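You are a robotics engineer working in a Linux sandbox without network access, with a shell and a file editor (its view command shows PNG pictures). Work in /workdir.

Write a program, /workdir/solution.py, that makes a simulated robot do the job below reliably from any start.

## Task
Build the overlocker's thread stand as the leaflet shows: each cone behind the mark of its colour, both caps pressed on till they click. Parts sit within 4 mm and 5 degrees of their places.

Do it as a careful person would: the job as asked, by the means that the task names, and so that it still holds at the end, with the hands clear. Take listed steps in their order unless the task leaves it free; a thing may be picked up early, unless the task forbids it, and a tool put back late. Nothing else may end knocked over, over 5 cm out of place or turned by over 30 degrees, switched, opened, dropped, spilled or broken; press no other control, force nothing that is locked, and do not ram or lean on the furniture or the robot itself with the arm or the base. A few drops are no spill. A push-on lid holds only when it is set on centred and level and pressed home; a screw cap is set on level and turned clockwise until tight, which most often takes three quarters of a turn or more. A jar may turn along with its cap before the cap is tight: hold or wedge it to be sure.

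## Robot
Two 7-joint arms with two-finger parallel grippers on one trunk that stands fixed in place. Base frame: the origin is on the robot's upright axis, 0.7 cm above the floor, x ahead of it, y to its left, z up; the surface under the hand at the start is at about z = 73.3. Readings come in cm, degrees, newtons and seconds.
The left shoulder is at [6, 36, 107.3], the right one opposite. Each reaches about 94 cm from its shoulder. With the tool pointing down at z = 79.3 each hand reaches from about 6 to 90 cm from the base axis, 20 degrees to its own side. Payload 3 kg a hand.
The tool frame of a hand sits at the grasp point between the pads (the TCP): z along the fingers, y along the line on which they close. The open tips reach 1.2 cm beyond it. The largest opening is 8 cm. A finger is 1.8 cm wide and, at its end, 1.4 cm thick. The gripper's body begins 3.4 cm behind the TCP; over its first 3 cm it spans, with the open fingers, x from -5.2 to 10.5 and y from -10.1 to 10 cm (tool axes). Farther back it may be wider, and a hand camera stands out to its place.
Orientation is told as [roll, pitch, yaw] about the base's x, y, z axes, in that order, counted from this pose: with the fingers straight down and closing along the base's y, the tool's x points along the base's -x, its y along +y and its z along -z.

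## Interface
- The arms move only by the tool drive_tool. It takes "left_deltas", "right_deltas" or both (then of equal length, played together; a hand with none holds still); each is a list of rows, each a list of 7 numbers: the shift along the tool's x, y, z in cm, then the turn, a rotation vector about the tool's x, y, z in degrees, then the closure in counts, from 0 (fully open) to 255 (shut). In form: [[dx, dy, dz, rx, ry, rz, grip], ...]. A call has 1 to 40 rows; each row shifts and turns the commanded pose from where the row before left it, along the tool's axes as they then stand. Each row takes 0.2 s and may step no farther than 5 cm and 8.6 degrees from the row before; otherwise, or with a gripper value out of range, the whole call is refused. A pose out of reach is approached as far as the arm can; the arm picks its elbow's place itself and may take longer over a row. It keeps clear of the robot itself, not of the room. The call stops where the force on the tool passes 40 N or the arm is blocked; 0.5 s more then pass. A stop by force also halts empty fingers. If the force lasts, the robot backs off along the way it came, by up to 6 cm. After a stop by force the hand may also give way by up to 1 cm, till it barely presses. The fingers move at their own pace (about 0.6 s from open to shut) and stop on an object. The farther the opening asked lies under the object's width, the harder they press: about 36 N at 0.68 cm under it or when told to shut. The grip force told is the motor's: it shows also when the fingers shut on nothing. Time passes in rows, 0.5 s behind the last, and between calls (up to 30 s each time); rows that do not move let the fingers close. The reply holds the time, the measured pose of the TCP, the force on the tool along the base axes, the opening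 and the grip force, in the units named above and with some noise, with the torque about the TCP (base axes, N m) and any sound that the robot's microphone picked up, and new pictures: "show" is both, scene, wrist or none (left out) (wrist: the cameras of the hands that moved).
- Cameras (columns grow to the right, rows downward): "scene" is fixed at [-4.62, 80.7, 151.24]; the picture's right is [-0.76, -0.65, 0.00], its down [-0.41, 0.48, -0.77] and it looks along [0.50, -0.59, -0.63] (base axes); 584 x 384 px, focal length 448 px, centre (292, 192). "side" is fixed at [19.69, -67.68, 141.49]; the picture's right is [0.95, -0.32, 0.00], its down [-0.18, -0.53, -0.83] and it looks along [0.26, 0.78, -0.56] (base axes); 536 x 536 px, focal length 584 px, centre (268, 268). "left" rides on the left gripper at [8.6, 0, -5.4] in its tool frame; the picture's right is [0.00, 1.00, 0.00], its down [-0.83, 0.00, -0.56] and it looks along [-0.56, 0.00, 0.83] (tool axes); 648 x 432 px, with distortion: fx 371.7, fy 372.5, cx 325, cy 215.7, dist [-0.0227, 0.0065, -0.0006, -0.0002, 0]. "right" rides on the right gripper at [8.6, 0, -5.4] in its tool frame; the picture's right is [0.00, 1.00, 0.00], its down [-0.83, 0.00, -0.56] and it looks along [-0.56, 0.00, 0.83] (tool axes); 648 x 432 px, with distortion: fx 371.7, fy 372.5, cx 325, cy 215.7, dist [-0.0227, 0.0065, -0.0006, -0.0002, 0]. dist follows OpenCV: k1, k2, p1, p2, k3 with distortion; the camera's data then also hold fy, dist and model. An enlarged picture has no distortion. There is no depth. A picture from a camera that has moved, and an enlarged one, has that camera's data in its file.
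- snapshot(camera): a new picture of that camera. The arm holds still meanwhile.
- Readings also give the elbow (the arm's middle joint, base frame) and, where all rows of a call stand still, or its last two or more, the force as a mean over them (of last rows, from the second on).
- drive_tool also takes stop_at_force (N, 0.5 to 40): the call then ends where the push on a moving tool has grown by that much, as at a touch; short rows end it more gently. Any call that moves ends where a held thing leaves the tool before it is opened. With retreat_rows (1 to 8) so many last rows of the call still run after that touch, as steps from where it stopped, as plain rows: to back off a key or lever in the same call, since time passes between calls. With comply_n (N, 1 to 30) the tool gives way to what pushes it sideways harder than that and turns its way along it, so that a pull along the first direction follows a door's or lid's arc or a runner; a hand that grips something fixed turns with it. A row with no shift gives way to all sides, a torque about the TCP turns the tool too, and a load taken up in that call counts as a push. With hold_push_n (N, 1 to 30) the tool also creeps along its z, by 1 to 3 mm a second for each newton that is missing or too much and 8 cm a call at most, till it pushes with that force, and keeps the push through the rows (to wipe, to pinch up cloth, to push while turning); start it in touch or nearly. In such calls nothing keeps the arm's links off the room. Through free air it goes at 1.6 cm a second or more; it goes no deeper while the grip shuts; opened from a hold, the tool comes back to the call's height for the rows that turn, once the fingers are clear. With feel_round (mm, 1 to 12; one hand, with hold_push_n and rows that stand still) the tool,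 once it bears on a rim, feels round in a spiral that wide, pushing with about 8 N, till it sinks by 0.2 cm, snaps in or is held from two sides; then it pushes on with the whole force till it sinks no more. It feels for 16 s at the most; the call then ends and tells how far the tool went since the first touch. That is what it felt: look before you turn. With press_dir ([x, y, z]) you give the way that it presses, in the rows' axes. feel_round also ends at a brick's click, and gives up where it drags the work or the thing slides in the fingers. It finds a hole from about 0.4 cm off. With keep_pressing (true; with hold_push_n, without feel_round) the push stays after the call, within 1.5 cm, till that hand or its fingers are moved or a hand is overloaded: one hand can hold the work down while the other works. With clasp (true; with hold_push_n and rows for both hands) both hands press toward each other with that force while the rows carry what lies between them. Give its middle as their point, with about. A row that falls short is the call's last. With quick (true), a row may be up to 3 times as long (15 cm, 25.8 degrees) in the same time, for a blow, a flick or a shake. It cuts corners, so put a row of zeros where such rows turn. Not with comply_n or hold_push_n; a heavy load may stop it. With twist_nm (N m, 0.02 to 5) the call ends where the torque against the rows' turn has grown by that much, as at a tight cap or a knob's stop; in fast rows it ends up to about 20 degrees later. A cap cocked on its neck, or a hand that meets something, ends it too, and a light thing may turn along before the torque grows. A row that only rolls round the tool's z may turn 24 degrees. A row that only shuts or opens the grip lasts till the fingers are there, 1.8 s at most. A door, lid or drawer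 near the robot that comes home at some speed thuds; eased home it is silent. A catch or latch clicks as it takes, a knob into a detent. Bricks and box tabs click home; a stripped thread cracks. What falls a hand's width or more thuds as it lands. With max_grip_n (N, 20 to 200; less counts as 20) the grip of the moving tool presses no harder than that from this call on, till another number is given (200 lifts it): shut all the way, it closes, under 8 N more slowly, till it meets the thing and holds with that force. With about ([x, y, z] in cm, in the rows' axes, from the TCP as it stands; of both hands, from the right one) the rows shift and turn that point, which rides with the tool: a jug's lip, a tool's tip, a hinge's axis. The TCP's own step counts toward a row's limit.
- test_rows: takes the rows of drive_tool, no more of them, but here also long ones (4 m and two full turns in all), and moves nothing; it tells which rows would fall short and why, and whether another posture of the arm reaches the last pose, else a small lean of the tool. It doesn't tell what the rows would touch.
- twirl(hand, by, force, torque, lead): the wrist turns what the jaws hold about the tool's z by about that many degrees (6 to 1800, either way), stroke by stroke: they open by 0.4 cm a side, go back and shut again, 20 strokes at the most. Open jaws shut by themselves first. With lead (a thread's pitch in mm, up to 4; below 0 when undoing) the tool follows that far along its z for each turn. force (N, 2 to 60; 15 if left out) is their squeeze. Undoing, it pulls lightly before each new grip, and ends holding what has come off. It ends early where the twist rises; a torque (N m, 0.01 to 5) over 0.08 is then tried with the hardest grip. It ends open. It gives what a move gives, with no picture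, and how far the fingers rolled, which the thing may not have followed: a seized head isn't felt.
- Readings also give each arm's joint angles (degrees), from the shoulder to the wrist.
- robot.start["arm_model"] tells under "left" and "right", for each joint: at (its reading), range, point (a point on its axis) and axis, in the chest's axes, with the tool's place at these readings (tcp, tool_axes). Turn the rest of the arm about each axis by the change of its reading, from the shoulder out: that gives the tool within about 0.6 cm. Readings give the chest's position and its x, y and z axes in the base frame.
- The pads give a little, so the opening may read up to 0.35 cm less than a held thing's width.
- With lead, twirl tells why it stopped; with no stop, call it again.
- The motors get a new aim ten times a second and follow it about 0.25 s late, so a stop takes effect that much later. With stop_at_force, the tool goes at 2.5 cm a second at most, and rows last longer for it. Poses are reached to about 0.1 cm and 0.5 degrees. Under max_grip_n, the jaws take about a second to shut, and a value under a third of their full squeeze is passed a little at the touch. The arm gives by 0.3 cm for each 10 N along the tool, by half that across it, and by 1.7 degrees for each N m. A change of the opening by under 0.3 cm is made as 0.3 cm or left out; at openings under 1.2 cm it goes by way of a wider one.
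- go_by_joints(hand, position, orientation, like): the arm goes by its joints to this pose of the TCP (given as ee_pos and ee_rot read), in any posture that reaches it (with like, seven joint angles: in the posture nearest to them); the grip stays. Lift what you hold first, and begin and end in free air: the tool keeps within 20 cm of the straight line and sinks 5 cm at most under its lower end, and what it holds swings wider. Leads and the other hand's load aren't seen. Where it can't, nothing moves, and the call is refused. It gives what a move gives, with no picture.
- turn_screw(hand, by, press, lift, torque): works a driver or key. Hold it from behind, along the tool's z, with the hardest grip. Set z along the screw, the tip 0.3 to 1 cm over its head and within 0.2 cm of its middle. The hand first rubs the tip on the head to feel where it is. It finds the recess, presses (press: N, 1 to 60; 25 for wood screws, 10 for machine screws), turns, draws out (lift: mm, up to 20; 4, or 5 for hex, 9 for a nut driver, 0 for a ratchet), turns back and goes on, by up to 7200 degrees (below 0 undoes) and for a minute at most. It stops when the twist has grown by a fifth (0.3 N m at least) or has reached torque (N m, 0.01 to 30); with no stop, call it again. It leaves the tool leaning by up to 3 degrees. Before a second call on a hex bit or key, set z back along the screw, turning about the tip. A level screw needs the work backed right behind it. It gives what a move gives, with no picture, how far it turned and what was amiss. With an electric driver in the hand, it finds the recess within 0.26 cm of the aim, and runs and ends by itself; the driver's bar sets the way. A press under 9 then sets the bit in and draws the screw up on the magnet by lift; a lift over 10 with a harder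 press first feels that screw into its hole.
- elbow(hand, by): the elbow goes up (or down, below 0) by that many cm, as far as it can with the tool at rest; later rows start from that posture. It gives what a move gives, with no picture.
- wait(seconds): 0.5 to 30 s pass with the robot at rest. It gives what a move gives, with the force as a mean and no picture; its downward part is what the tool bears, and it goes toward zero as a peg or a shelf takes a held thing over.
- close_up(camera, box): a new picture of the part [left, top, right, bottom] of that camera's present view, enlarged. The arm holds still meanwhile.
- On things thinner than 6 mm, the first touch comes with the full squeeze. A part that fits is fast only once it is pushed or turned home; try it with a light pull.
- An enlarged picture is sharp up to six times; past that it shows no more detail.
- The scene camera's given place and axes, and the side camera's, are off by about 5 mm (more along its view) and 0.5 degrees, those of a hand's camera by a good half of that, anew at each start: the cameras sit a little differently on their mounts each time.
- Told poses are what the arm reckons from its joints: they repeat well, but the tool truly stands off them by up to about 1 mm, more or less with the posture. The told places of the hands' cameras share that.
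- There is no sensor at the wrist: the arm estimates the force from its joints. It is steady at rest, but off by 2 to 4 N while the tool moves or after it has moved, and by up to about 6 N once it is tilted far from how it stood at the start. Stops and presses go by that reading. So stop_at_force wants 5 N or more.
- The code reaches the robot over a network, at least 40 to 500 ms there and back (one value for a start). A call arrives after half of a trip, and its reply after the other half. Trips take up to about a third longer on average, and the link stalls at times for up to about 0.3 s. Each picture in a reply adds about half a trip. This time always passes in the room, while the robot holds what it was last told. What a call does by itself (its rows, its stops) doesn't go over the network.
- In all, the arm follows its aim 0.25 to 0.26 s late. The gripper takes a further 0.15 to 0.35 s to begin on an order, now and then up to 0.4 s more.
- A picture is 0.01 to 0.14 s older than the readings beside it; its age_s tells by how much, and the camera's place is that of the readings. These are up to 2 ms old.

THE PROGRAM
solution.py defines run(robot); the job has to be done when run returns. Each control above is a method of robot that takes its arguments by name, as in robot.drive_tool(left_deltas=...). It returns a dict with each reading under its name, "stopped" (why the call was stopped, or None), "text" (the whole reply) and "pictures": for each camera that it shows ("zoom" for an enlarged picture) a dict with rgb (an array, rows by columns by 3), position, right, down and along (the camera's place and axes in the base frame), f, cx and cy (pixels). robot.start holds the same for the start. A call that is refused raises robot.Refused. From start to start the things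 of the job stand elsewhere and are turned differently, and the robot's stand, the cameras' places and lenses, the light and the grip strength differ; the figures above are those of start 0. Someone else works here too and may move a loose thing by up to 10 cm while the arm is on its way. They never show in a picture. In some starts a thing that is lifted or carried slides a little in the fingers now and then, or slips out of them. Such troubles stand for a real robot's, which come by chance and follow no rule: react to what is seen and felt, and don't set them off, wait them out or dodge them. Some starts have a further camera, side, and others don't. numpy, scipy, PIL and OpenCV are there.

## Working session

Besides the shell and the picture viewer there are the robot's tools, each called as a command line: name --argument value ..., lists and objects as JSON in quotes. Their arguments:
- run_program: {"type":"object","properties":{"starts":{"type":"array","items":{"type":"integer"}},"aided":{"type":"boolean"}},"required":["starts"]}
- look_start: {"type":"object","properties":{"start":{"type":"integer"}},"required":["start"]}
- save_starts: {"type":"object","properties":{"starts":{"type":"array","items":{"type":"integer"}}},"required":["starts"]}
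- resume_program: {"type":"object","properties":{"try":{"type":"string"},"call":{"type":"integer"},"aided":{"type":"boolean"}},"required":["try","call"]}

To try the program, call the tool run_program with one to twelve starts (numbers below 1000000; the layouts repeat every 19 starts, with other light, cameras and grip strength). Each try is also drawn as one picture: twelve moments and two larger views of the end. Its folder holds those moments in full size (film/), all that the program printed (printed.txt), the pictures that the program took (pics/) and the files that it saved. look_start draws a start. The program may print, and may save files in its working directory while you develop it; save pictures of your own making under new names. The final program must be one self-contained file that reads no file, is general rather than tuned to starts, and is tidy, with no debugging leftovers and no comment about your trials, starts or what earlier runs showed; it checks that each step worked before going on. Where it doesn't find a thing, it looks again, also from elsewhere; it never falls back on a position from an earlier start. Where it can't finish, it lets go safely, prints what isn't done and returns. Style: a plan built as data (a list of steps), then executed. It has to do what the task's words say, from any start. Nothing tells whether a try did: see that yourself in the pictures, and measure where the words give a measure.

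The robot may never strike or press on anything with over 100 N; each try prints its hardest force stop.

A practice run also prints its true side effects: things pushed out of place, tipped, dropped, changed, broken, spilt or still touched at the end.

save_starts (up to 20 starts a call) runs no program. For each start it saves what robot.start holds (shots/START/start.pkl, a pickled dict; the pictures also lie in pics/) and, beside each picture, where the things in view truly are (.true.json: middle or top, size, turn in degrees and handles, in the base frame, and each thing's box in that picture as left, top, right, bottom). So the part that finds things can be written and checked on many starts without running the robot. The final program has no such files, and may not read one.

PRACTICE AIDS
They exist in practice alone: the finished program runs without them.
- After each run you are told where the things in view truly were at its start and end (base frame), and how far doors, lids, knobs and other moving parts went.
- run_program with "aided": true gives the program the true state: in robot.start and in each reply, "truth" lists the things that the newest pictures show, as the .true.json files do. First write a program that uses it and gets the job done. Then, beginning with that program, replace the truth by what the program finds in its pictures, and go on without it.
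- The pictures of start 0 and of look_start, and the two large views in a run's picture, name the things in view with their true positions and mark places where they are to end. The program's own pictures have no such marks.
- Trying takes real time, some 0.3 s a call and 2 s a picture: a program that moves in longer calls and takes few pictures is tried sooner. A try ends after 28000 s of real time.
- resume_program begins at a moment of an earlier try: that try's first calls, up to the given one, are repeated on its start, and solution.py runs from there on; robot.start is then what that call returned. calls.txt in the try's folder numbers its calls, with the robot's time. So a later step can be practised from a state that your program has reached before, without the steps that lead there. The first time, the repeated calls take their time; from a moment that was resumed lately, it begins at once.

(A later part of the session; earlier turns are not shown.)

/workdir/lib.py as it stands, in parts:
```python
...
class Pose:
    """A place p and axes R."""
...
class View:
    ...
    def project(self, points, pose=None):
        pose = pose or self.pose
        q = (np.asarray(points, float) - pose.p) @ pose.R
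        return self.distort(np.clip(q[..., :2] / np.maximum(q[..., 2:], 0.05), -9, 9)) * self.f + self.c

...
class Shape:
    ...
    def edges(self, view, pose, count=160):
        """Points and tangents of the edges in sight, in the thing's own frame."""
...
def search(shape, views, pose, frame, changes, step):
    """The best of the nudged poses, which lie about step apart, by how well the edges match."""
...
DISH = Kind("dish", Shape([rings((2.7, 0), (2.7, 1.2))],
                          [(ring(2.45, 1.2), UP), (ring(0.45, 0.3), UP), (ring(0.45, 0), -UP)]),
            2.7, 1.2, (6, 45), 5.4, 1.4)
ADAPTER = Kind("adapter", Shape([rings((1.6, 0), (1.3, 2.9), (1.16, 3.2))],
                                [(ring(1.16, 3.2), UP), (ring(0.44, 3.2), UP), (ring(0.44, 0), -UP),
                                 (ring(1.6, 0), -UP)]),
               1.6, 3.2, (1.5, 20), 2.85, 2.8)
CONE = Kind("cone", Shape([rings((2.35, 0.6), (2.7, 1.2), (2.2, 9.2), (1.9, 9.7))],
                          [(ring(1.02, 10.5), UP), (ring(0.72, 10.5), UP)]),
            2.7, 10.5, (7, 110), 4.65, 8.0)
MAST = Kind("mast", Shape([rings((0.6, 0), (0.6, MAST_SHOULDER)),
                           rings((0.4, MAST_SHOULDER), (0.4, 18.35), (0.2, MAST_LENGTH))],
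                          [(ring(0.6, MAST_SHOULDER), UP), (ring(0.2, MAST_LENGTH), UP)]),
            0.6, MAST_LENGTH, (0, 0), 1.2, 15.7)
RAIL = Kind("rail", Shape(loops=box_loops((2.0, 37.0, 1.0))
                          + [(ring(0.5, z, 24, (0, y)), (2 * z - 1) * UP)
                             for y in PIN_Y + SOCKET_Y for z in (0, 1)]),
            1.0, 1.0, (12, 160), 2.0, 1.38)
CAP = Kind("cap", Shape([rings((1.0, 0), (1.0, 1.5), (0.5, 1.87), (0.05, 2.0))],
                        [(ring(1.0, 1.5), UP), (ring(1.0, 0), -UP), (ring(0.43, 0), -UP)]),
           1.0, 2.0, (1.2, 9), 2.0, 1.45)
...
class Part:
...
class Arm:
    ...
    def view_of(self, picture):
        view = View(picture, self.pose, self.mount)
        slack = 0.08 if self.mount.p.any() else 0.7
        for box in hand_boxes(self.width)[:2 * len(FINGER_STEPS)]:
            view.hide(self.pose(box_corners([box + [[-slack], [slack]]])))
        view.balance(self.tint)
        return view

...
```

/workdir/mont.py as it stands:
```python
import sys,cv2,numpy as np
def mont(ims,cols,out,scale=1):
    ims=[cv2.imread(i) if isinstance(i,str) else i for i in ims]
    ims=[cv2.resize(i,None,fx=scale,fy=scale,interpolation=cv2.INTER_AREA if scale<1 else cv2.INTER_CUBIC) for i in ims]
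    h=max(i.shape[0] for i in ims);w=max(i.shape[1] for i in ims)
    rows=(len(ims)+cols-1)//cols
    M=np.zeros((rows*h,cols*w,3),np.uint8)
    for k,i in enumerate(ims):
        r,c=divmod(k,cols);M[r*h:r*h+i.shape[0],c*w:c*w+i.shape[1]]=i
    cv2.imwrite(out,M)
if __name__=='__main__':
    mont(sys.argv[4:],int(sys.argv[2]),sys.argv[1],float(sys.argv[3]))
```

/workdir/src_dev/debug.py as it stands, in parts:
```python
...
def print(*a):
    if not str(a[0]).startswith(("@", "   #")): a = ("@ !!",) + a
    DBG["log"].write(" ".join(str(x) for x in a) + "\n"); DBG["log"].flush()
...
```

run_program --starts '[1,2,3,4,5,6,7,8]' --aided true

```text
start 1: the program ran to its end; ended at 192 s after 97 calls; force stops 0; side effects: none; picture: runs/007_start1/film.png
truly, at the start (base frame, cm): cone dish middle [80.8, -24.6, 73.7], turned 119.0 degrees; cone adapter middle [68.5, -8.1, 74.7], turned 168.0 degrees; overlock cone middle [56.2, 56.2, 78.3], turned 63.0 degrees; cone dish middle [75.1, 0.5, 73.7], turned 169.0 degrees; cone adapter middle [54.7, -7.0, 74.7], turned -60.0 degrees; overlock cone middle [40.4, 38.5, 78.3], turned -84.0 degrees; cone dish middle [44.0, 10.1, 73.7], turned 152.0 degrees; cone adapter middle [52.6, 0.3, 74.7], turned -45.0 degrees; overlock cone middle [48.5, 47.8, 78.3], turned -80.0 degrees; cone dish middle [64.9, -20.9, 73.7], turned 2.0 degrees; cone adapter middle [73.2, 10.0, 74.7], turned -10.0 degrees; overlock cone middle [59.6, 46.2, 78.3], turned -113.0 degrees; stand mast middle [73.6, -10.5, 82.8], turned -82.0 degrees; stand mast middle [74.5, -16.9, 82.8], turned -82.0 degrees; thread guide rail middle [70.5, 37.3, 74.8], turned -82.0 degrees; mast cap middle [48.8, 28.3, 74.1], turned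 179.0 degrees
truly, at the end (base frame, cm): cone dish middle [80.8, -24.6, 73.7], turned 119.0 degrees; cone adapter middle [68.5, -8.1, 74.7], turned 168.0 degrees; overlock cone middle [56.2, 56.2, 78.3], turned 63.0 degrees; cone dish middle [63.3, 20.0, 75.1], turned -150.0 degrees; cone adapter middle [54.7, -7.0, 74.7], turned -60.0 degrees; overlock cone middle [40.4, 38.5, 78.3], turned -84.0 degrees; cone dish middle [62.3, 27.5, 75.1], turned -170.0 degrees; cone adapter middle [52.6, 0.3, 74.7], turned -45.0 degrees; overlock cone middle [48.5, 47.8, 78.3], turned -80.0 degrees; cone dish middle [65.1, -20.9, 73.7], turned -6.0 degrees; cone adapter middle [73.2, 10.0, 74.7], turned -10.0 degrees; overlock cone middle [59.6, 46.2, 78.3], turned -113.0 degrees; stand mast middle [73.6, -10.5, 82.8], turned -82.0 degrees; stand mast middle [74.5, -16.9, 82.8], turned -82.0 degrees; thread guide rail middle [70.5, 37.3, 74.8], turned -82.0 degrees; mast cap middle [48.8, 28.3, 74.1], turned 179.0 degrees

start 2: the program ran to its end; ended at 764 s after 409 calls; force stops 0; side effects: none; picture: runs/007_start2/film.png
truly, at the start (base frame, cm): cone dish middle [41.6, 2.8, 74.6], turned -133.0 degrees; cone adapter middle [48.8, 17.5, 75.6], turned -118.0 degrees; overlock cone middle [62.9, 58.3, 79.2], turned -81.0 degrees; cone dish middle [70.8, -25.5, 74.6], turned -33.0 degrees; cone adapter middle [37.4, 42.2, 75.6], turned -93.0 degrees; overlock cone middle [44.2, 49.0, 79.2], turned -98.0 degrees; cone dish middle [71.9, -13.4, 74.6], turned 146.0 degrees; cone adapter middle [39.3, -13.7, 75.6], turned 101.0 degrees; overlock cone middle [53.9, 62.6, 79.2], turned -99.0 degrees; cone dish middle [58.1, -0.4, 74.6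], turned -97.0 degrees; cone adapter middle [50.4, -0.5, 75.6], turned -138.0 degrees; overlock cone middle [57.1, 46.4, 79.2], turned 121.0 degrees; stand mast middle [62.1, -6.5, 83.7], turned -93.0 degrees; stand mast middle [61.8, -12.8, 83.7], turned -93.0 degrees; thread guide rail middle [68.0, 41.1, 75.7], turned -93.0 degrees; mast cap middle [49.0, 29.6, 75.0], turned 80.0 degrees
truly, at the end (base frame, cm): cone dish middle [58.0, 33.0, 76.0], turned -91.0 degrees; cone adapter middle [57.7, 25.4, 77.4], turned -120.0 degrees; overlock cone middle [58.1, 33.0, 81.0], turned -99.0 degrees; cone dish middle [56.9, 10.2, 76.0], turned -51.0 degrees; cone adapter middle [58.1, 33.0, 77.4], turned -98.0 degrees; overlock cone middle [57.7, 25.4, 81.0], turned -86.0 degrees; cone dish middle [57.3, 17.8, 76.0], turned 23.0 degrees; cone adapter middle [57.0, 10.2, 77.4], turned 70.0 degrees; overlock cone middle [57.2, 17.8, 81.0], turned -88.0 degrees; cone dish middle [57.7, 25.4, 76.0], turned -41.0 degrees; cone adapter middle [57.3, 17.8, 77.4], turned 170.0 degrees; overlock cone middle [56.9, 10.2, 81.0], turned 133.0 degrees; stand mast middle [58.3, 38.8, 84.7], turned -47.0 degrees; stand mast middle [56.6, 4.4, 84.7], turned -64.0 degrees; thread guide rail middle [57.5, 21.7, 92.4], turned -93.0 degrees; mast cap middle [58.3, 38.8, 93.9], turned 63.0 degrees

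start 3: the program ran to its end; ended at 732 s after 358 calls; force stops 0; side effects: none; picture: runs/007_start3/film.png
truly, at the start (base frame, cm): cone dish middle [46.9, -4.6, 74.4], turned 179.0 degrees; cone adapter middle [40.7, 9.0, 75.4], turned 39.0 degrees; overlock cone middle [50.3, 55.8, 79.1], turned -117.0 degrees; cone dish middle [67.7, -23.6, 74.4], turned 131.0 degrees; cone adapter middle [45.5, -22.9, 75.4], turned 114.0 degrees; overlock cone middle [40.8, 40.6, 79.1], turned 108.0 degrees; cone dish middle [64.5, 15.1, 74.4], turned -41.0 degrees; cone adapter middle [35.9, -1.1, 75.4], turned 155.0 degrees; overlock cone middle [39.7, 56.3, 79.1], turned -84.0 degrees; cone dish middle [57.1, -16.7, 74.4], turned 143.0 degrees; cone adapter middle [66.6, -0.1, 75.4], turned 11.0 degrees; overlock cone middle [53.6, 43.6, 79.1], turned -18.0 degrees; stand mast middle [64.5, -9.0, 83.5], turned -87.0 degrees; stand mast middle [64.8, -15.3, 83.5], turned -87.0 degrees; thread guide rail middle [65.5, 39.0, 75.5], turned -87.0 degrees; mast cap middle [38.7, 22.8, 74.8], turned 117.0 degrees
truly, at the end (base frame, cm): cone dish middle [56.5, 29.9, 75.8], turned -148.0 degrees; cone adapter middle [56.5, 29.9, 77.2], turned 87.0 degrees; overlock cone middle [56.6, 29.9, 80.9], turned -129.0 degrees; cone dish middle [58.1, -22.3, 74.4], turned 131.0 degrees; cone adapter middle [57.6, 7.2, 76.8], turned 177.0 degrees; overlock cone middle [56.8, 22.3, 80.9], turned 66.0 degrees; cone dish middle [56.8, 22.3, 75.8], turned -68.0 degrees; cone adapter middle [56.9, 22.3, 77.2], turned -158.0 degrees; overlock cone middle [57.2, 14.7, 80.9], turned -81.0 degrees; cone dish middle [57.3, 14.7, 75.8], turned 167.0 degrees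; cone adapter middle [57.3, 14.7, 77.2], turned 0.0 degrees; overlock cone middle [57.7, 7.1, 80.5], turned -60.0 degrees; stand mast middle [56.1, 35.7, 84.5], turned -42.0 degrees; stand mast middle [57.9, 1.3, 84.5], turned -101.0 degrees; thread guide rail middle [57.1, 18.5, 92.2], turned 93.0 degrees; mast cap middle [57.9, 1.3, 93.8], turned 60.0 degrees

start 4: the program ran to its end; ended at 850 s after 390 calls; force stops 0; side effects: none; picture: runs/007_start4/film.png
truly, at the start (base frame, cm): cone dish middle [69.1, -5.9, 75.3], turned 127.0 degrees; cone adapter middle [75.9, 5.7, 76.3], turned 152.0 degrees; overlock cone middle [50.7, 62.4, 80.0], turned -72.0 degrees; cone dish middle [55.3, -0.1, 75.3], turned 67.0 degrees; cone adapter middle [55.2, 16.3, 76.3], turned 66.0 degrees; overlock cone middle [43.3, 47.3, 80.0], turned -57.0 degrees; cone dish middle [59.3, -12.1, 75.3], turned -94.0 degrees; cone adapter middle [50.1, 23.7, 76.3], turned -35.0 degrees; overlock cone middle [38.5, 59.0, 80.0], turned -90.0 degrees; cone dish middle [87.5, -16.0, 75.3], turned 76.0 degrees; cone adapter middle [42.8, 29.9, 76.3], turned -97.0 degrees; overlock cone middle [57.0, 50.7, 80.0], turned 169.0 degrees; stand mast middle [76.1, -0.7, 84.4], turned -77.0 degrees; stand mast middle [77.5, -6.9, 84.4], turned -77.0 degrees; thread guide rail middle [69.6, 43.2, 76.4], turned -77.0 degrees; mast cap middle [42.0, 37.6, 75.7], turned 69.0 degrees
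truly, at the end (base frame, cm): cone dish middle [63.2, 28.8, 76.7], turned 158.0 degrees; cone adapter middle [66.6, 14.0, 77.7], turned 109.0 degrees; overlock cone middle [61.6, 36.2, 81.8], turned -90.0 degrees; cone dish middle [61.6, 36.2, 76.7], turned 125.0 degrees; cone adapter middle [64.9, 21.4, 78.1], turned 93.0 degrees; overlock cone middle [63.2, 28.8, 81.8], turned -30.0 degrees; cone dish middle [64.9, 21.4, 76.7], turned -35.0 degrees; cone adapter middle [63.3, 28.8, 78.1], turned 8.0 degrees; overlock cone middle [65.0, 21.4, 81.8], turned -152.0 degrees; cone dish middle [78.9, -14.9, 75.3], turned 82.0 degrees; cone adapter middle [61.6, 36.2, 78.1], turned -71.0 degrees; overlock cone middle [66.7, 14.0, 81.4], turned -163.0 degrees; stand mast middle [60.3, 41.9, 85.4], turned -33.0 degrees; stand mast middle [67.9, 8.4, 85.4], turned -78.0 degrees; thread guide rail middle [64.2, 25.1, 93.1], turned -77.0 degrees; mast cap middle [60.4, 41.9, 94.8], turned 82.0 degrees

start 5: the program ran to its end; ended at 838 s after 374 calls; force stops 0; side effects: none; picture: runs/007_start5/film.png
truly, at the start (base frame, cm): cone dish middle [50.3, -32.2, 73.8], turned -154.0 degrees; cone adapter middle [37.9, 0.8, 74.8], turned 109.0 degrees; overlock cone middle [59.5, 48.7, 78.5], turned -66.0 degrees; cone dish middle [37.9, -23.1, 73.8], turned -43.0 degrees; cone adapter middle [44.8, 9.9, 74.8], turned -123.0 degrees; overlock cone middle [40.5, 35.1, 78.5], turned -139.0 degrees; cone dish middle [64.2, 5.4, 73.8], turned 119.0 degrees; cone adapter middle [34.2, 22.4, 74.8], turned 117.0 degrees; overlock cone middle [49.6, 49.6, 78.5], turned -70.0 degrees; cone dish middle [62.5, -9.0, 73.8], turned 73.0 degrees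; cone adapter middle [45.8, -11.0, 74.8], turned 19.0 degrees; overlock cone middle [50.3, 38.1, 78.5], turned 178.0 degrees; stand mast middle [60.9, -16.0, 82.9], turned -95.0 degrees; stand mast middle [60.4, -22.4, 82.9], turned -95.0 degrees; thread guide rail middle [68.2, 29.6, 74.9], turned -94.0 degrees; mast cap middle [39.9, 25.8, 74.2], turned 95.0 degrees
truly, at the end (base frame, cm): cone dish middle [56.3, 0.8, 75.2], turned -160.0 degrees; cone adapter middle [56.9, 8.4, 76.6], turned 150.0 degrees; overlock cone middle [58.0, 23.6, 80.3], turned -86.0 degrees; cone dish middle [56.9, 8.4, 75.2], turned 12.0 degrees; cone adapter middle [57.6, 16.0, 76.6], turned -83.0 degrees; overlock cone middle [57.5, 16.1, 80.3], turned -173.0 degrees; cone dish middle [58.2, 23.6, 75.2], turned 114.0 degrees; cone adapter middle [58.1, 23.6, 76.6], turned 54.0 degrees; overlock cone middle [57.0, 8.4, 80.3], turned -60.0 degrees; cone dish middle [57.6, 15.9, 75.2], turned -37.0 degrees; cone adapter middle [56.3, 0.9, 76.6], turned -16.0 degrees; overlock cone middle [56.2, 0.9, 80.3], turned 129.0 degrees; stand mast middle [58.6, 29.3, 83.9], turned -49.0 degrees; stand mast middle [55.8, -5.0, 83.9], turned -108.0 degrees; thread guide rail middle [57.3, 12.3, 91.6], turned 85.0 degrees; mast cap middle [58.6, 29.3, 93.2], turned 106.0 degrees

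start 6: the program ran to its end; ended at 685 s after 391 calls; force stops 0; side effects: none; picture: runs/007_start6/film.png
truly, at the start (base frame, cm): cone dish middle [67.1, 14.9, 74.3], turned -69.0 degrees; cone adapter middle [42.3, -12.3, 75.3], turned -39.0 degrees; overlock cone middle [46.9, 55.2, 78.9], turned -64.0 degrees; cone dish middle [53.0, -14.9, 74.3], turned -133.0 degrees; cone adapter middle [41.8, 8.0, 75.3], turned 151.0 degrees; overlock cone middle [35.2, 42.7, 78.9], turned -95.0 degrees; cone dish middle [60.0, -7.9, 74.3], turned -155.0 degrees; cone adapter middle [69.9, 1.6, 75.3], turned -48.0 degrees; overlock cone middle [30.7, 51.8, 78.9], turned -77.0 degrees; cone dish middle [62.6, -24.4, 74.3], turned -8.0 degrees; cone adapter middle [40.3, 15.3, 75.3], turned 9.0 degrees; overlock cone middle [44.4, 44.4, 78.9], turned -101.0 degrees; stand mast middle [67.9, -6.5, 83.4], turned -76.0 degrees; stand mast middle [69.5, -12.7, 83.4], turned -76.0 degrees; thread guide rail middle [59.5, 40.7, 75.4], turned -76.0 degrees; mast cap middle [35.6, 32.3, 74.7], turned -113.0 degrees
truly, at the end (base frame, cm): cone dish middle [52.4, 30.0, 75.7], turned -69.0 degrees; cone adapter middle [58.1, 7.9, 76.7], turned 21.0 degrees; overlock cone middle [52.4, 30.1, 80.7], turned -80.0 degrees; cone dish middle [56.2, 15.2, 75.7], turned -70.0 degrees; cone adapter middle [54.3, 22.6, 77.1], turned -149.0 degrees; overlock cone middle [54.3, 22.6, 80.7], turned -126.0 degrees; cone dish middle [54.3, 22.7, 75.7], turned -126.0 degrees; cone adapter middle [56.2, 15.2, 77.1], turned -50.0 degrees; overlock cone middle [56.2, 15.3, 80.7], turned -122.0 degrees; cone dish middle [62.2, -5.8, 74.3], turned 2.0 degrees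; cone adapter middle [52.4, 30.0, 77.1], turned 58.0 degrees; overlock cone middle [58.1, 7.9, 80.3], turned -128.0 degrees; stand mast middle [51.0, 35.6, 84.4], turned -31.0 degrees; stand mast middle [59.5, 2.3, 84.4], turned -77.0 degrees; thread guide rail middle [55.3, 19.0, 92.1], turned -76.0 degrees; mast cap middle [51.0, 35.6, 93.6], turned -9.0 degrees

start 7: the program ran to its end; ended at 756 s after 375 calls; force stops 0; side effects: none; picture: runs/007_start7/film.png
truly, at the start (base frame, cm): cone dish middle [74.9, -6.2, 75.1], turned -153.0 degrees; cone adapter middle [67.3, -16.7, 76.1], turned -133.0 degrees; overlock cone middle [68.3, 43.1, 79.8], turned 65.0 degrees; cone dish middle [59.0, -26.2, 75.1], turned 18.0 degrees; cone adapter middle [74.3, -15.2, 76.1], turned 98.0 degrees; overlock cone middle [50.9, 30.0, 79.8], turned -139.0 degrees; cone dish middle [81.0, -26.2, 75.1], turned 26.0 degrees; cone adapter middle [48.5, 3.7, 76.1], turned 13.0 degrees; overlock cone middle [57.1, 44.9, 79.8], turned 119.0 degrees; cone dish middle [50.0, -6.9, 75.1], turned -162.0 degrees; cone adapter middle [57.9, 0.8, 76.1], turned -142.0 degrees; overlock cone middle [64.1, 34.3, 79.8], turned -91.0 degrees; stand mast middle [71.9, -21.8, 84.2], turned -95.0 degrees; stand mast middle [71.4, -28.2, 84.2], turned -95.0 degrees; thread guide rail middle [75.1, 24.0, 75.0], turned -95.0 degrees; mast cap middle [59.1, 28.8, 75.5], turned 100.0 degrees
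truly, at the end (base frame, cm): cone dish middle [68.7, 10.2, 76.5], turned -136.0 degrees; overlock cone middle [69.5, 17.8, 81.6], turned 44.0 degrees; cone dish middle [68.1, 2.6, 76.5], turned -55.0 degrees; cone adapter middle [68.1, 2.6, 77.9], turned 62.0 degrees; overlock cone middle [68.8, 10.2, 81.6], turned -99.0 degrees; cone dish middle [67.4, -5.0, 76.5], turned 49.0 degrees; cone adapter middle [69.5, 17.7, 77.9], turned 69.0 degrees; overlock cone middle [68.0, 2.7, 81.6], turned 69.0 degrees; cone dish middle [69.4, 17.8, 76.5], turned -107.0 degrees; cone adapter middle [68.8, 10.2, 77.9], turned -117.0 degrees; overlock cone middle [67.5, -5.0, 81.6], turned -52.0 degrees; stand mast middle [70.0, 23.5, 85.2], turned 131.0 degrees; stand mast middle [66.9, -10.7, 85.2], turned -108.0 degrees; thread guide rail middle [68.4, 6.3, 92.9], turned 85.0 degrees; mast cap middle [70.0, 23.5, 94.5], turned 107.0 degrees; mast cap middle [66.9, -10.7, 94.5], turned 54.0 degrees

start 8: the program ran to its end; ended at 800 s after 392 calls; force stops 0; side effects: none; picture: runs/007_start8/film.png
truly, at the start (base frame, cm): cone dish middle [39.1, -10.9, 74.2], turned -138.0 degrees; cone adapter middle [42.5, -2.3, 75.2], turned 179.0 degrees; overlock cone middle [59.4, 36.3, 78.8], turned -83.0 degrees; cone dish middle [38.4, -25.0, 74.2], turned -109.0 degrees; cone adapter middle [38.4, 5.0, 75.2], turned 20.0 degrees; overlock cone middle [47.8, 22.8, 78.8], turned -78.0 degrees; cone dish middle [66.5, -39.6, 74.2], turned 125.0 degrees; cone adapter middle [64.3, -13.1, 75.2], turned -109.0 degrees; overlock cone middle [51.3, 38.5, 78.8], turned -95.0 degrees; cone dish middle [47.1, -29.3, 74.2], turned 26.0 degrees; cone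 adapter middle [61.8, -25.8, 75.2], turned 48.0 degrees; overlock cone middle [62.6, 23.0, 78.8], turned -126.0 degrees; stand mast middle [56.3, -31.4, 83.3], turned -102.0 degrees; stand mast middle [55.1, -37.7, 83.3], turned -102.0 degrees; thread guide rail middle [69.4, 14.7, 75.3], turned -102.0 degrees; mast cap middle [43.3, 2.9, 74.6], turned 7.0 degrees
truly, at the end (base frame, cm): cone dish middle [58.4, 8.1, 75.6], turned -89.0 degrees; cone adapter middle [56.8, 0.7, 77.0], turned -139.0 degrees; overlock cone middle [58.5, 8.1, 80.6], turned -95.0 degrees; cone dish middle [56.8, 0.8, 75.6], turned -57.0 degrees; cone adapter middle [58.3, 8.2, 77.0], turned 53.0 degrees; overlock cone middle [56.7, 0.7, 80.6], turned -109.0 degrees; cone dish middle [53.8, -14.2, 75.6], turned 161.0 degrees; cone adapter middle [55.3, -6.7, 77.0], turned -105.0 degrees; overlock cone middle [55.2, -6.8, 80.6], turned -77.0 degrees; cone dish middle [55.3, -6.7, 75.6], turned 95.0 degrees; cone adapter middle [53.8, -14.1, 77.0], turned 4.0 degrees; overlock cone middle [53.8, -14.1, 80.6], turned -92.0 degrees; stand mast middle [59.5, 13.8, 84.3], turned -146.0 degrees; stand mast middle [52.6, -19.9, 84.3], turned -117.0 degrees; thread guide rail middle [56.0, -3.1, 92.0], turned -102.0 degrees; mast cap middle [52.6, -19.9, 93.5], turned 39.0 degrees
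```

```bash
cd /workdir; for s in 1 2 3 4 5 6 7 8; do echo "== $s  stops: $(grep -c STOP runs/007_start$s/log.txt) heard: $(grep -o "'heard': '[^']*'" runs/007_start$s/log.txt | sort | uniq -c | tr '\n' ' ')"; grep -E '!!|CRASH|result .* False' runs/007_start$s/log.txt | uniq | cut -c1-200; done; tail -32 runs/007_start1/log.txt | sed 's/ q \[[^]]*\]//' | cut -c1-250
```

```text
== 1  stops: 3 heard:       1 'heard': 'thud' 
@ !! dish on pin 3: the right arm was stopped: stopped in row 4 (right hand): the held thing left the tool; the commanded pose is now the measured one
@ CRASH Traceback (most recent call last):
== 2  stops: 14 heard:       2 'heard': 'snap' 
@ !! adapter on pin 2: the adapter isn't where it was
== 3  stops: 7 heard:       2 'heard': 'snap' 
@ !! dish on pin 4: the dish isn't where it was
@ !! dish on pin 4: no hand gets at the dish
@ result dish on pin 4 False
== 4  stops: 9 heard:       1 'heard': 'snap' 
@ !! dish on pin 4: the dish isn't where it was
@ !! dish on pin 4: no hand gets at the dish
@ result dish on pin 4 False
@ !! adapter on pin 1: the adapter isn't where it was
== 5  stops: 6 heard:       2 'heard': 'snap' 
== 6  stops: 11 heard:       2 'heard': 'snap'       1 'heard': 'thud' 
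@ !! dish on pin 4: the dish has slipped out of the fingers
@ !! dish on pin 4: no hand gets at the dish
@ result dish on pin 4 False
@ !! adapter on pin 4: the adapter isn't where it was
== 7  stops: 6 heard:       2 'heard': 'snap' 
== 8  stops: 10 heard:       2 'heard': 'snap' 
   #92 185.0 r4 {'stop_at_force': 10} [64.91, -20.89, 74.6] [0.2, -12.2, -20.0] F [0.3, -2.4, -1.7] w 6.9 0.1  
   #93 187.2 r2  [64.9, -20.88, 74.6] [0.2, -12.2, -20.0] F [0.3, -2.5, -1.7] w 5.25 38.9  
@ grip dish v94 sup 0.39 foot [ 0.27 -0.04  1.48] axis [-12.11   0.2 ] tilt 0.0 err [ 0.04 -0.03  0.  ] truetilt 0 true-in-tool [ 0.18 -0.02  0.88]
   #95 189.8 r8  [64.84, -20.87, 80.08] [0.2, -12.2, -20.0] F [0.2, -2.7, -1.7] w 5.25 38.8  
   #96 191.3 r20  [64.78, -20.78, 89.13] [0.3, -12.4, -20.0] F [-0.8, -2.5, -2.5] w 4.25 0.2 STOP stopped in row 4 (right hand): the held thing left the tool; the commanded pose is now the measured one {'heard': 'thud'}
@ !! dish on pin 3: the right arm was stopped: stopped in row 4 (right hand): the held thing left the tool; the commanded pose is now the measured one
@ CRASH Traceback (most recent call last):
  File "solution.py", line 1468, in run
    try: _run(robot)
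         ~~~~^^^^^^^
  File "solution.py", line 1387, in run
    builder.carry_out(step)
    ~~~~~~~~~~~~~~~~~^^^^^^
  File "solution.py", line 1415, in <lambda>
    if old is not None: setattr(cls, name, lambda self, *a, **k: f(old, self, *a, **k))
                                                                 ~^^^^^^^^^^^^^^^^^^^^
  File "solution.py", line 1443, in _
    print("@ ===", step.name, f"cpu {time.process_time():.0f}"); r = old(self, step); print("@ result", step.name, r); return r
                                                                     ~~~^^^^^^^^^^^^
  File "solution.py", line 1372, in carry_out
    self.set_on(grasp.arm, step)
    ~~~~~~~~~~~^^^^^^^^^^^^^^^^^
  File "solution.py", line 1333, in set_on
    self.travel(arm, home.shifted(UP * (depth + 2.5)))
    ~~~~~~~~~~~^^^^^^^^^^^^^^^^^^^^^^^^^^^^^^^^^^^^^^^
  File "solution.py", line 1079, in travel
    arm.move([(pose, step + 0.3) for pose in poses])
    ~~~~~~~~^^^^^^^^^^^^^^^^^^^^^^^^^^^^^^^^^^^^^^^^
  File "solution.py", line 795, in move
    raise Trouble(f"the {self.side} arm was stopped: {stopped}")
<run_path>.Trouble: the right arm was stopped: stopped in row 4 (right hand): the held thing left the tool; the commanded pose is now the measured one
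```

```bash
cd /workdir && cat > an1.py <<'EOF'
import re,sys,glob,numpy as np
np.set_printoptions(precision=2, suppress=True, linewidth=200)
def vec(l,key): 
    m=re.search(key+r' \[([^\]]*)\]',l); return np.array(m.group(1).replace(',',' ').split(),float) if m else np.full(3,np.nan)
for f in sorted(glob.glob(sys.argv[1]+'*/log.txt')):
    print(f)
    for blk in open(f).read().split('@ take')[1:]:
        L=blk.split('\n'); g=[l for l in L if l.startswith('@ grip')]
        if not g: continue
        T=np.array([vec(l,'true-in-tool') for l in g]); E=np.array([vec(l,'err') for l in g]); F=np.array([np.r_[vec(l,'foot'),vec(l,'axis')] for l in g])
        sup=[float(re.search(r'sup (\S+)',l).group(1)) for l in g]
        ok=abs(E[0]).max()<2
        if len(g)!=3 or (ok and (abs(T-T[0]).max()>0.22 or abs(E[-1,:2]).max()>0.18)) or abs(F-F[0])[:,2].max()>0.15:
            print(' ',' '.join(L[0].split()[:2]),re.search(r' v\d+',g[0]).group(0),'n',len(g),'sup',sup[:4],'slip',(T[-1]-T[0]) if ok else '-','fit',F[-1]-F[0],'err',E[-1] if ok else '-', re.search(r'truetilt \d+',g[1] if len(g)>1 else g[0]).group(0) if ok else '')
EOF
python an1.py runs/007; grep -B3 -A4 hold_push runs/007_start4/log.txt | sed 's/ q \[[^]]*\]//' | cut -c1-200;  grep -B4 -A4 thud runs/007_start6/log.txt | sed 's/ q \[[^]]*\]//' | cut -c1-250
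```

```text
runs/007_start1/log.txt
  left dish  v63 n 5 sup [0.57, 0.64, 0.64, 0.62] slip [-0.06  0.02  0.02] fit [-0.21 -0.02  0.15  2.25  0.17] err [ 0.3   0.03 -0.11] truetilt 0
  right dish  v94 n 1 sup [0.39] slip [0. 0. 0.] fit [0. 0. 0. 0. 0.] err [ 0.04 -0.03  0.  ] truetilt 0
runs/007_start2/log.txt
  left dish  v60 n 5 sup [0.38, 0.66, 0.63, 0.69] slip [-0.06  0.03  0.06] fit [-0.43 -0.08  0.14  5.8   0.23] err [ 0.2  -0.06 -0.1 ] truetilt 0
  left cone  v245 n 3 sup [0.82, 0.98, 0.98] slip [ 0.01 -0.15 -0.08] fit [ 0.05 -0.05 -0.18 -0.37  0.46] err [-0.05  0.05  0.08] truetilt 0
  left cone  v263 n 3 sup [0.83, 1.0, 0.98] slip [ 0.11  0.03 -0.06] fit [ 0.21 -0.05 -0.19 -1.53  0.28] err [0.02 0.06 0.11] truetilt 0
  left cap  v339 n 6 sup [0.32, 0.87, 0.91, 0.89] slip [ 0.03 -0.03  0.02] fit [ 0.28 -0.02 -0.22 -0.65  0.01] err [-0.23  0.02  0.17] truetilt 0
  right cap  v384 n 4 sup [0.42, 0.94, 0.92, 0.9] slip - fit [ 0.39 -0.03 -0.28 -0.55 -0.02] err - 
runs/007_start3/log.txt
  left dish  v82 n 5 sup [0.45, 0.7, 0.65, 0.64] slip [ 0.01 -0.09 -0.01] fit [-0.22  0.    0.17  0.99 -0.05] err [ 0.3   0.02 -0.16] truetilt 0
  left cap  v320 n 3 sup [0.39, 0.9, 0.88] slip - fit [ 0.28  0.   -0.21 -0.64  0.01] err - 
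  right cap  v341 n 3 sup [0.3, 0.9, 0.89] slip [-0.02  0.03  0.01] fit [ 0.25  0.01 -0.25 -0.27  0.04] err [-0.23  0.03  0.17] truetilt 0
runs/007_start4/log.txt
  left dish  v63 n 5 sup [0.38, 0.63, 0.67, 0.61] slip [-0.1  -0.04 -0.05] fit [-0.25  0.04  0.19  5.02 -0.1 ] err [ 0.24  0.03 -0.15] truetilt 0
  left dish  v96 n 5 sup [0.41, 0.65, 0.61, 0.62] slip [-0.04 -0.04 -0.06] fit [-0.21 -0.01  0.15  3.68  0.01] err [ 0.24  0.   -0.12] truetilt 0
  left cone  v238 n 3 sup [0.99, 0.95, 0.94] slip [0.01 0.01 0.01] fit [ 0.1   0.01 -0.14 -0.67 -0.09] err [ 0.04 -0.06  0.16] truetilt 0
  left cone  v274 n 3 sup [0.84, 0.98, 0.98] slip [-0.08 -0.01 -0.05] fit [ 0.12  0.08 -0.22 -0.9  -0.72] err [ 0.   -0.07  0.18] truetilt 1
  left rail  v334 n 3 sup [0.37, 1.0, 1.0] slip [-0.05  0.09 -0.07] fit [ 0.05  0.   -0.57  1.44 -0.01] err [-0.14  0.07  0.44] truetilt 0
  left cap  v353 n 3 sup [0.43, 0.87, 0.87] slip [ 0.02  0.   -0.09] fit [ 0.32 -0.01 -0.18 -0.45 -0.03] err [-0.17 -0.13  0.15] truetilt 0
runs/007_start5/log.txt
  left cone  v198 n 3 sup [1.0, 0.96, 1.0] slip [ 0.07 -0.05  0.  ] fit [ 0.13  0.02 -0.18 -0.92 -0.14] err [0.04 0.05 0.17] truetilt 0
  left cone  v237 n 3 sup [0.99, 0.99, 1.0] slip [ 0.07 -0.03 -0.07] fit [ 0.08 -0.01 -0.21 -0.59 -0.03] err [0.03 0.05 0.13] truetilt 0
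  left cap  v358 n 3 sup [0.42, 0.87, 0.86] slip - fit [ 0.36 -0.01 -0.27 -0.62 -0.05] err - 
runs/007_start6/log.txt
  right dish  v45 n 3 sup [0.61, 0.71, 0.62] slip [ 0.07 -0.01 -0.03] fit [-0.18  0.    0.09  1.53  0.02] err [ 0.3   0.13 -0.12] truetilt 0
  left dish  v66 n 4 sup [0.44, 0.63, 0.68, 0.78] slip [-0.02  0.05 -0.06] fit [-0.11 -0.01 -0.09  7.37  0.51] err [ 0.05  0.   -0.01] truetilt 0
  left dish  v90 n 3 sup [0.74, 0.71, 0.74] slip [-0.05 -0.05  0.03] fit [-0.03 -0.02 -0.22  2.98 -0.02] err [0.01 0.04 0.19] truetilt 0
  right dish  v111 n 1 sup [0.85] slip [0. 0. 0.] fit [0. 0. 0. 0. 0.] err [ 0.03  0.03 -0.05] truetilt 0
  left adapter  v122 n 3 sup [0.84, 0.86, 0.91] slip [-0.04  0.    0.31] fit [0.09 0.01 0.23 0.09 0.22] err [-0.1  -0.02  0.05] truetilt 1
  left cone  v213 n 3 sup [0.95, 0.93, 0.92] slip [ 0.07 -0.07 -0.06] fit [ 0.15  0.02 -0.19 -0.72 -0.1 ] err [0.1  0.04 0.14] truetilt 0
  left cone  v231 n 3 sup [0.88, 0.76, 0.81] slip [-0.23 -0.01  0.41] fit [-0.19 -0.09  0.3  -0.23  0.46] err [ 0.05 -0.04  0.12] truetilt 1
  left rail  v311 n 3 sup [0.53, 0.76, 0.76] slip [ 0.06 -0.06  0.01] fit [ 0.15 -0.02  0.16 -2.2  -0.02] err [ 0.04  0.14 -0.24] truetilt 0
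  right cap  v355 n 6 sup [0.43, 0.92, 0.89, 0.91] slip - fit [ 0.33  0.02 -0.22 -0.94  0.05] err - 
runs/007_start7/log.txt
  right dish  v79 n 4 sup [0.44, 0.61, 0.66, 0.62] slip [-0.04  0.16  0.01] fit [-0.3  -0.02  0.2   3.38 -0.18] err [ 0.29 -0.15 -0.12] truetilt 0
  left cone  v237 n 3 sup [0.91, 0.99, 0.98] slip [-0.01  0.    0.03] fit [ 0.11  0.03 -0.13 -0.77 -0.08] err [ 0.06 -0.07  0.14] truetilt 0
  left cone  v256 n 3 sup [1.0, 0.99, 0.98] slip [-0.02  0.01  0.03] fit [ 0.08  0.04 -0.16 -0.6  -0.21] err [0.   0.01 0.17] truetilt 0
  left cap  v337 n 3 sup [0.43, 0.89, 0.9] slip [-0.05  0.02  0.  ] fit [ 0.36  0.04 -0.19 -0.48 -0.08] err [-0.21  0.02  0.22] truetilt 0
  right cap  v360 n 3 sup [0.43, 0.91, 0.88] slip - fit [ 0.37  0.01 -0.2  -0.73 -0.03] err - 
runs/007_start8/log.txt
  left dish  v64 n 4 sup [0.36, 0.61, 0.64, 0.65] slip [-0.07  0.04  0.08] fit [-0.14 -0.01 -0.02  9.65  0.06] err [ 0.   -0.02  0.08] truetilt 0
  left dish  v91 n 4 sup [0.35, 0.69, 0.73, 0.64] slip [-0.1  -0.02  0.05] fit [-0.35 -0.    0.16  3.97 -0.1 ] err [ 0.22 -0.04 -0.09] truetilt 0
  right cone  v233 n 3 sup [0.92, 0.66, 0.68] slip [0.18 0.04 2.24] fit [-0.3   0.13  0.86 -0.45 -0.99] err [0.52 0.22 1.4 ] truetilt 1
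  left cone  v252 n 3 sup [0.93, 0.97, 0.99] slip [ 0.09 -0.01 -0.01] fit [ 0.12 -0.05 -0.14 -0.88  0.14] err [0.08 0.04 0.15] truetilt 1
  left cone  v269 n 3 sup [0.96, 0.94, 1.0] slip [ 0.04  0.   -0.06] fit [ 0.09 -0.01 -0.16 -0.61 -0.17] err [0.   0.01 0.12] truetilt 0
  left cap  v348 n 3 sup [0.5, 0.87, 0.86] slip - fit [ 0.26 -0.03 -0.22 -0.56  0.16] err - 
  left cap  v371 n 4 sup [0.41, 0.91, 0.89, 0.89] slip [ 0.05  0.02 -0.02] fit [ 0.26  0.01 -0.25 -0.61  0.01] err [-0.19  0.05  0.2 ] truetilt 0
   #362 793.7 l3  [60.47, 41.91, 96.45] [-0.3, -0.1, 12.6] F [0.7, 0.9, -0.2] w 1.9 26.2  
   #363 795.2 l3  [60.53, 41.82, 96.35] [-0.3, -0.1, 12.6] F [0.8, 0.9, 1.5] w 1.9 26.2  
   #364 799.0 l14 {'stop_at_force': 9} [60.57, 41.88, 95.29] [-0.3, -0.1, 12.6] F [-1.4, 1.2, 2.7] w 1.9 26.1 STOP stopped in row 14 (left hand): the force on the tool changed by as much as was asked;
   #365 802.0 l10 {'hold_push_n': 28} [60.75, 41.86, 94.88] [-0.3, -0.8, 12.6] F [-1.5, 1.8, 27.3] w 1.9 25.6  
   #366 804.8 l2  [60.73, 41.89, 94.93] [-0.3, -0.8, 12.6] F [-0.2, 1.2, 1.3] w 3.09 0.2  
   #367 806.4 l3  [60.49, 41.8, 99.48] [-0.1, -0.1, 12.6] F [0.1, 0.4, 0.5] w 3.09 0.0  
   #368 808.3 l2  [60.49, 41.8, 99.44] [-0.1, -0.1, 12.6] F [-0.1, 0.5, 1.1] w 7.99 0.1  
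@ seated cap v369 sup 0.94 local [0.   0.02 0.23] tilt 0.3 err [ 0.  -0.1  0.1] truetilt 0
--
@ stand sup 0.99 [-0. -0.  0.] -0.0
   #383 835.1 l3  [67.76, 8.23, 96.68] [-0.1, 12.2, -12.2] F [-0.2, 3.3, 1.9] w 1.9 25.8  
   #384 839.1 l15 {'stop_at_force': 9} [67.89, 8.18, 95.36] [-0.1, 11.9, -12.2] F [-0.3, 0.3, 6.8] w 1.9 25.7  
   #385 842.1 l10 {'hold_push_n': 28} [67.83, 8.15, 95.04] [-0.2, 11.2, -12.2] F [2.2, 1.3, 28.5] w 1.9 26.1  {'heard': 'snap'}
   #386 844.4 l2  [67.83, 8.14, 95.01] [0.0, 11.2, -12.2] F [1.1, 2.2, 1.6] w 3.13 0.5  
   #387 846.0 l3  [67.46, 8.28, 99.32] [-0.2, 11.9, -12.2] F [0.5, 1.2, 1.6] w 3.13 0.0  
   #388 848.2 l2  [67.47, 8.26, 99.34] [-0.1, 11.9, -12.2] F [0.4, 1.3, 1.2] w 7.99 0.1  
@ seated cap v389 sup 0.89 local [0.03 0.08 0.15] tilt 0.7 err [  7.42 -33.61   0.03] truetilt 0
   #109 218.2 r4 {'stop_at_force': 10} [62.59, -24.4, 75.1] [0.0, 12.1, 10.2] F [-1.8, -0.8, 0.8] w 6.9 0.1  
   #110 220.1 r2  [62.6, -24.4, 75.11] [0.0, 12.1, 10.2] F [-1.8, -0.7, 0.8] w 5.2 26.7  
@ grip dish v111 sup 0.85 foot [-0.34  0.02  1.42] axis [12.01 -0.  ] tilt 0.0 err [ 0.03  0.03 -0.05] truetilt 0 true-in-tool [-0.17  0.    0.79]
   #112 222.4 r8  [62.67, -24.4, 80.62] [0.0, 12.1, 10.2] F [-1.8, -0.1, -0.9] w 5.2 27.0  
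   #113 226.1 r23  [61.46, -2.74, 95.71] [0.3, 11.8, 10.2] F [-1.4, -0.3, 0.3] w 0.0 19.4 STOP stopped in row 15 (right hand): the held thing left the tool; the commanded pose is now the measured one {'heard': 'thud'}
@ !! dish on pin 4: the dish has slipped out of the fingers
   #114 232.3 r28  [30.66, -70.82, 111.65] [0.3, 0.0, -24.4] F [-0.8, 0.7, -0.8] w 0.0 18.9  
   #115 236.3 l17  [45.76, 24.84, 116.61] [-0.1, 24.8, 14.0] F [-0.2, 0.0, 0.2] w 7.98 0.0  
@ !! dish on pin 4: no hand gets at the dish
```

```bash
cd /workdir && cat > off.py <<'EOF'
from lib import *
import pickle,glob,re
from mont import mont
np.set_printoptions(precision=2, suppress=True, linewidth=200)
KINDS={k.name:k for k in (DISH,ADAPTER,CONE,MAST,RAIL,CAP)}
NAMES = {"dish": "cone dish", "adapter": "cone adapter", "cone": "overlock cone", "mast": "stand mast", "rail": "thread guide rail", "cap": "mast cap"}
class FakeArm(Arm):
    def __init__(s,d): s.d=d; s.mount=Pose(*d['mount']); s.tint=d['tint']; s.stand=d['stand'] and Pose(*d['stand']); h=d['held']; s.held=h and Part(KINDS[h[0]],h[1],Pose(h[2],h[3])); s.side=d['side']
    pose=property(lambda s:Pose(*s.d['tool'])); width=property(lambda s:s.d['width'])
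def load(run,n=None):
    d=pickle.load(open(run if n is None else f'runs/{run}/v{n:03d}.pkl','rb')); a=FakeArm(d)
    v=a.view_of(dict(d['meta'],rgb=cv2.imdecode(d['png'],1))); v.arm=a; v.truth=d['truth']; return v
def truth_of(v,kind,near):
    ts=[t for t in v.truth or [] if t['name']==NAMES[kind.name]]
    return min(ts,key=lambda t:norm(near-t['centre'])) if ts else None
def over(v,items,box=None,k=1,gamma=1):
    im=np.ascontiguousarray((255*(v.rgb[...,::-1]/255)**gamma).astype(np.uint8)); box=box or (0,0,*v.size)
    im=cv2.resize(im[box[1]:box[3],box[0]:box[2]],None,fx=k,fy=k,interpolation=cv2.INTER_CUBIC)
    for (shape,pose),col in zip(items,[(0,255,255),(255,0,255),(0,0,255),(255,255,0)]*19):
        for p in (v.project(pose(shape.edges(v,pose,300)[0]))+.5-box[:2])*k: cv2.circle(im,(int(p[0]),int(p[1])),int(k>1.5),col,-1)
    return im
EOF
cat > t5.py <<'EOF'
from off import *
ims=[]
v=load('007_start2',60); ims.append(over(v,[(DISH.shape,v.tool*v.arm.held.pose)],(190,240,460,432),3,0.5))
v=load('007_start6',111); ims.append(over(v,[(DISH.shape,v.tool*v.arm.held.pose)],(190,240,460,432),3,0.5))
h=load('007_start2',339).arm.held
import os
v=load('007_start2',344 if os.path.exists('runs/007_start2/v344.pkl') else 343); print(v.f); ims.append(over(v,[(CAP.shape,v.tool*h.pose)],(190,120,460,412),2,0.7))
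v=load('007_start5',198); ims.append(over(v,[(CONE.shape,v.tool*v.arm.held.pose)],(190,130,460,432),2,0.7))
mont(ims,2,'v/a.jpg')
EOF
python t5.py
```

```text
[863.7 863.7]
```

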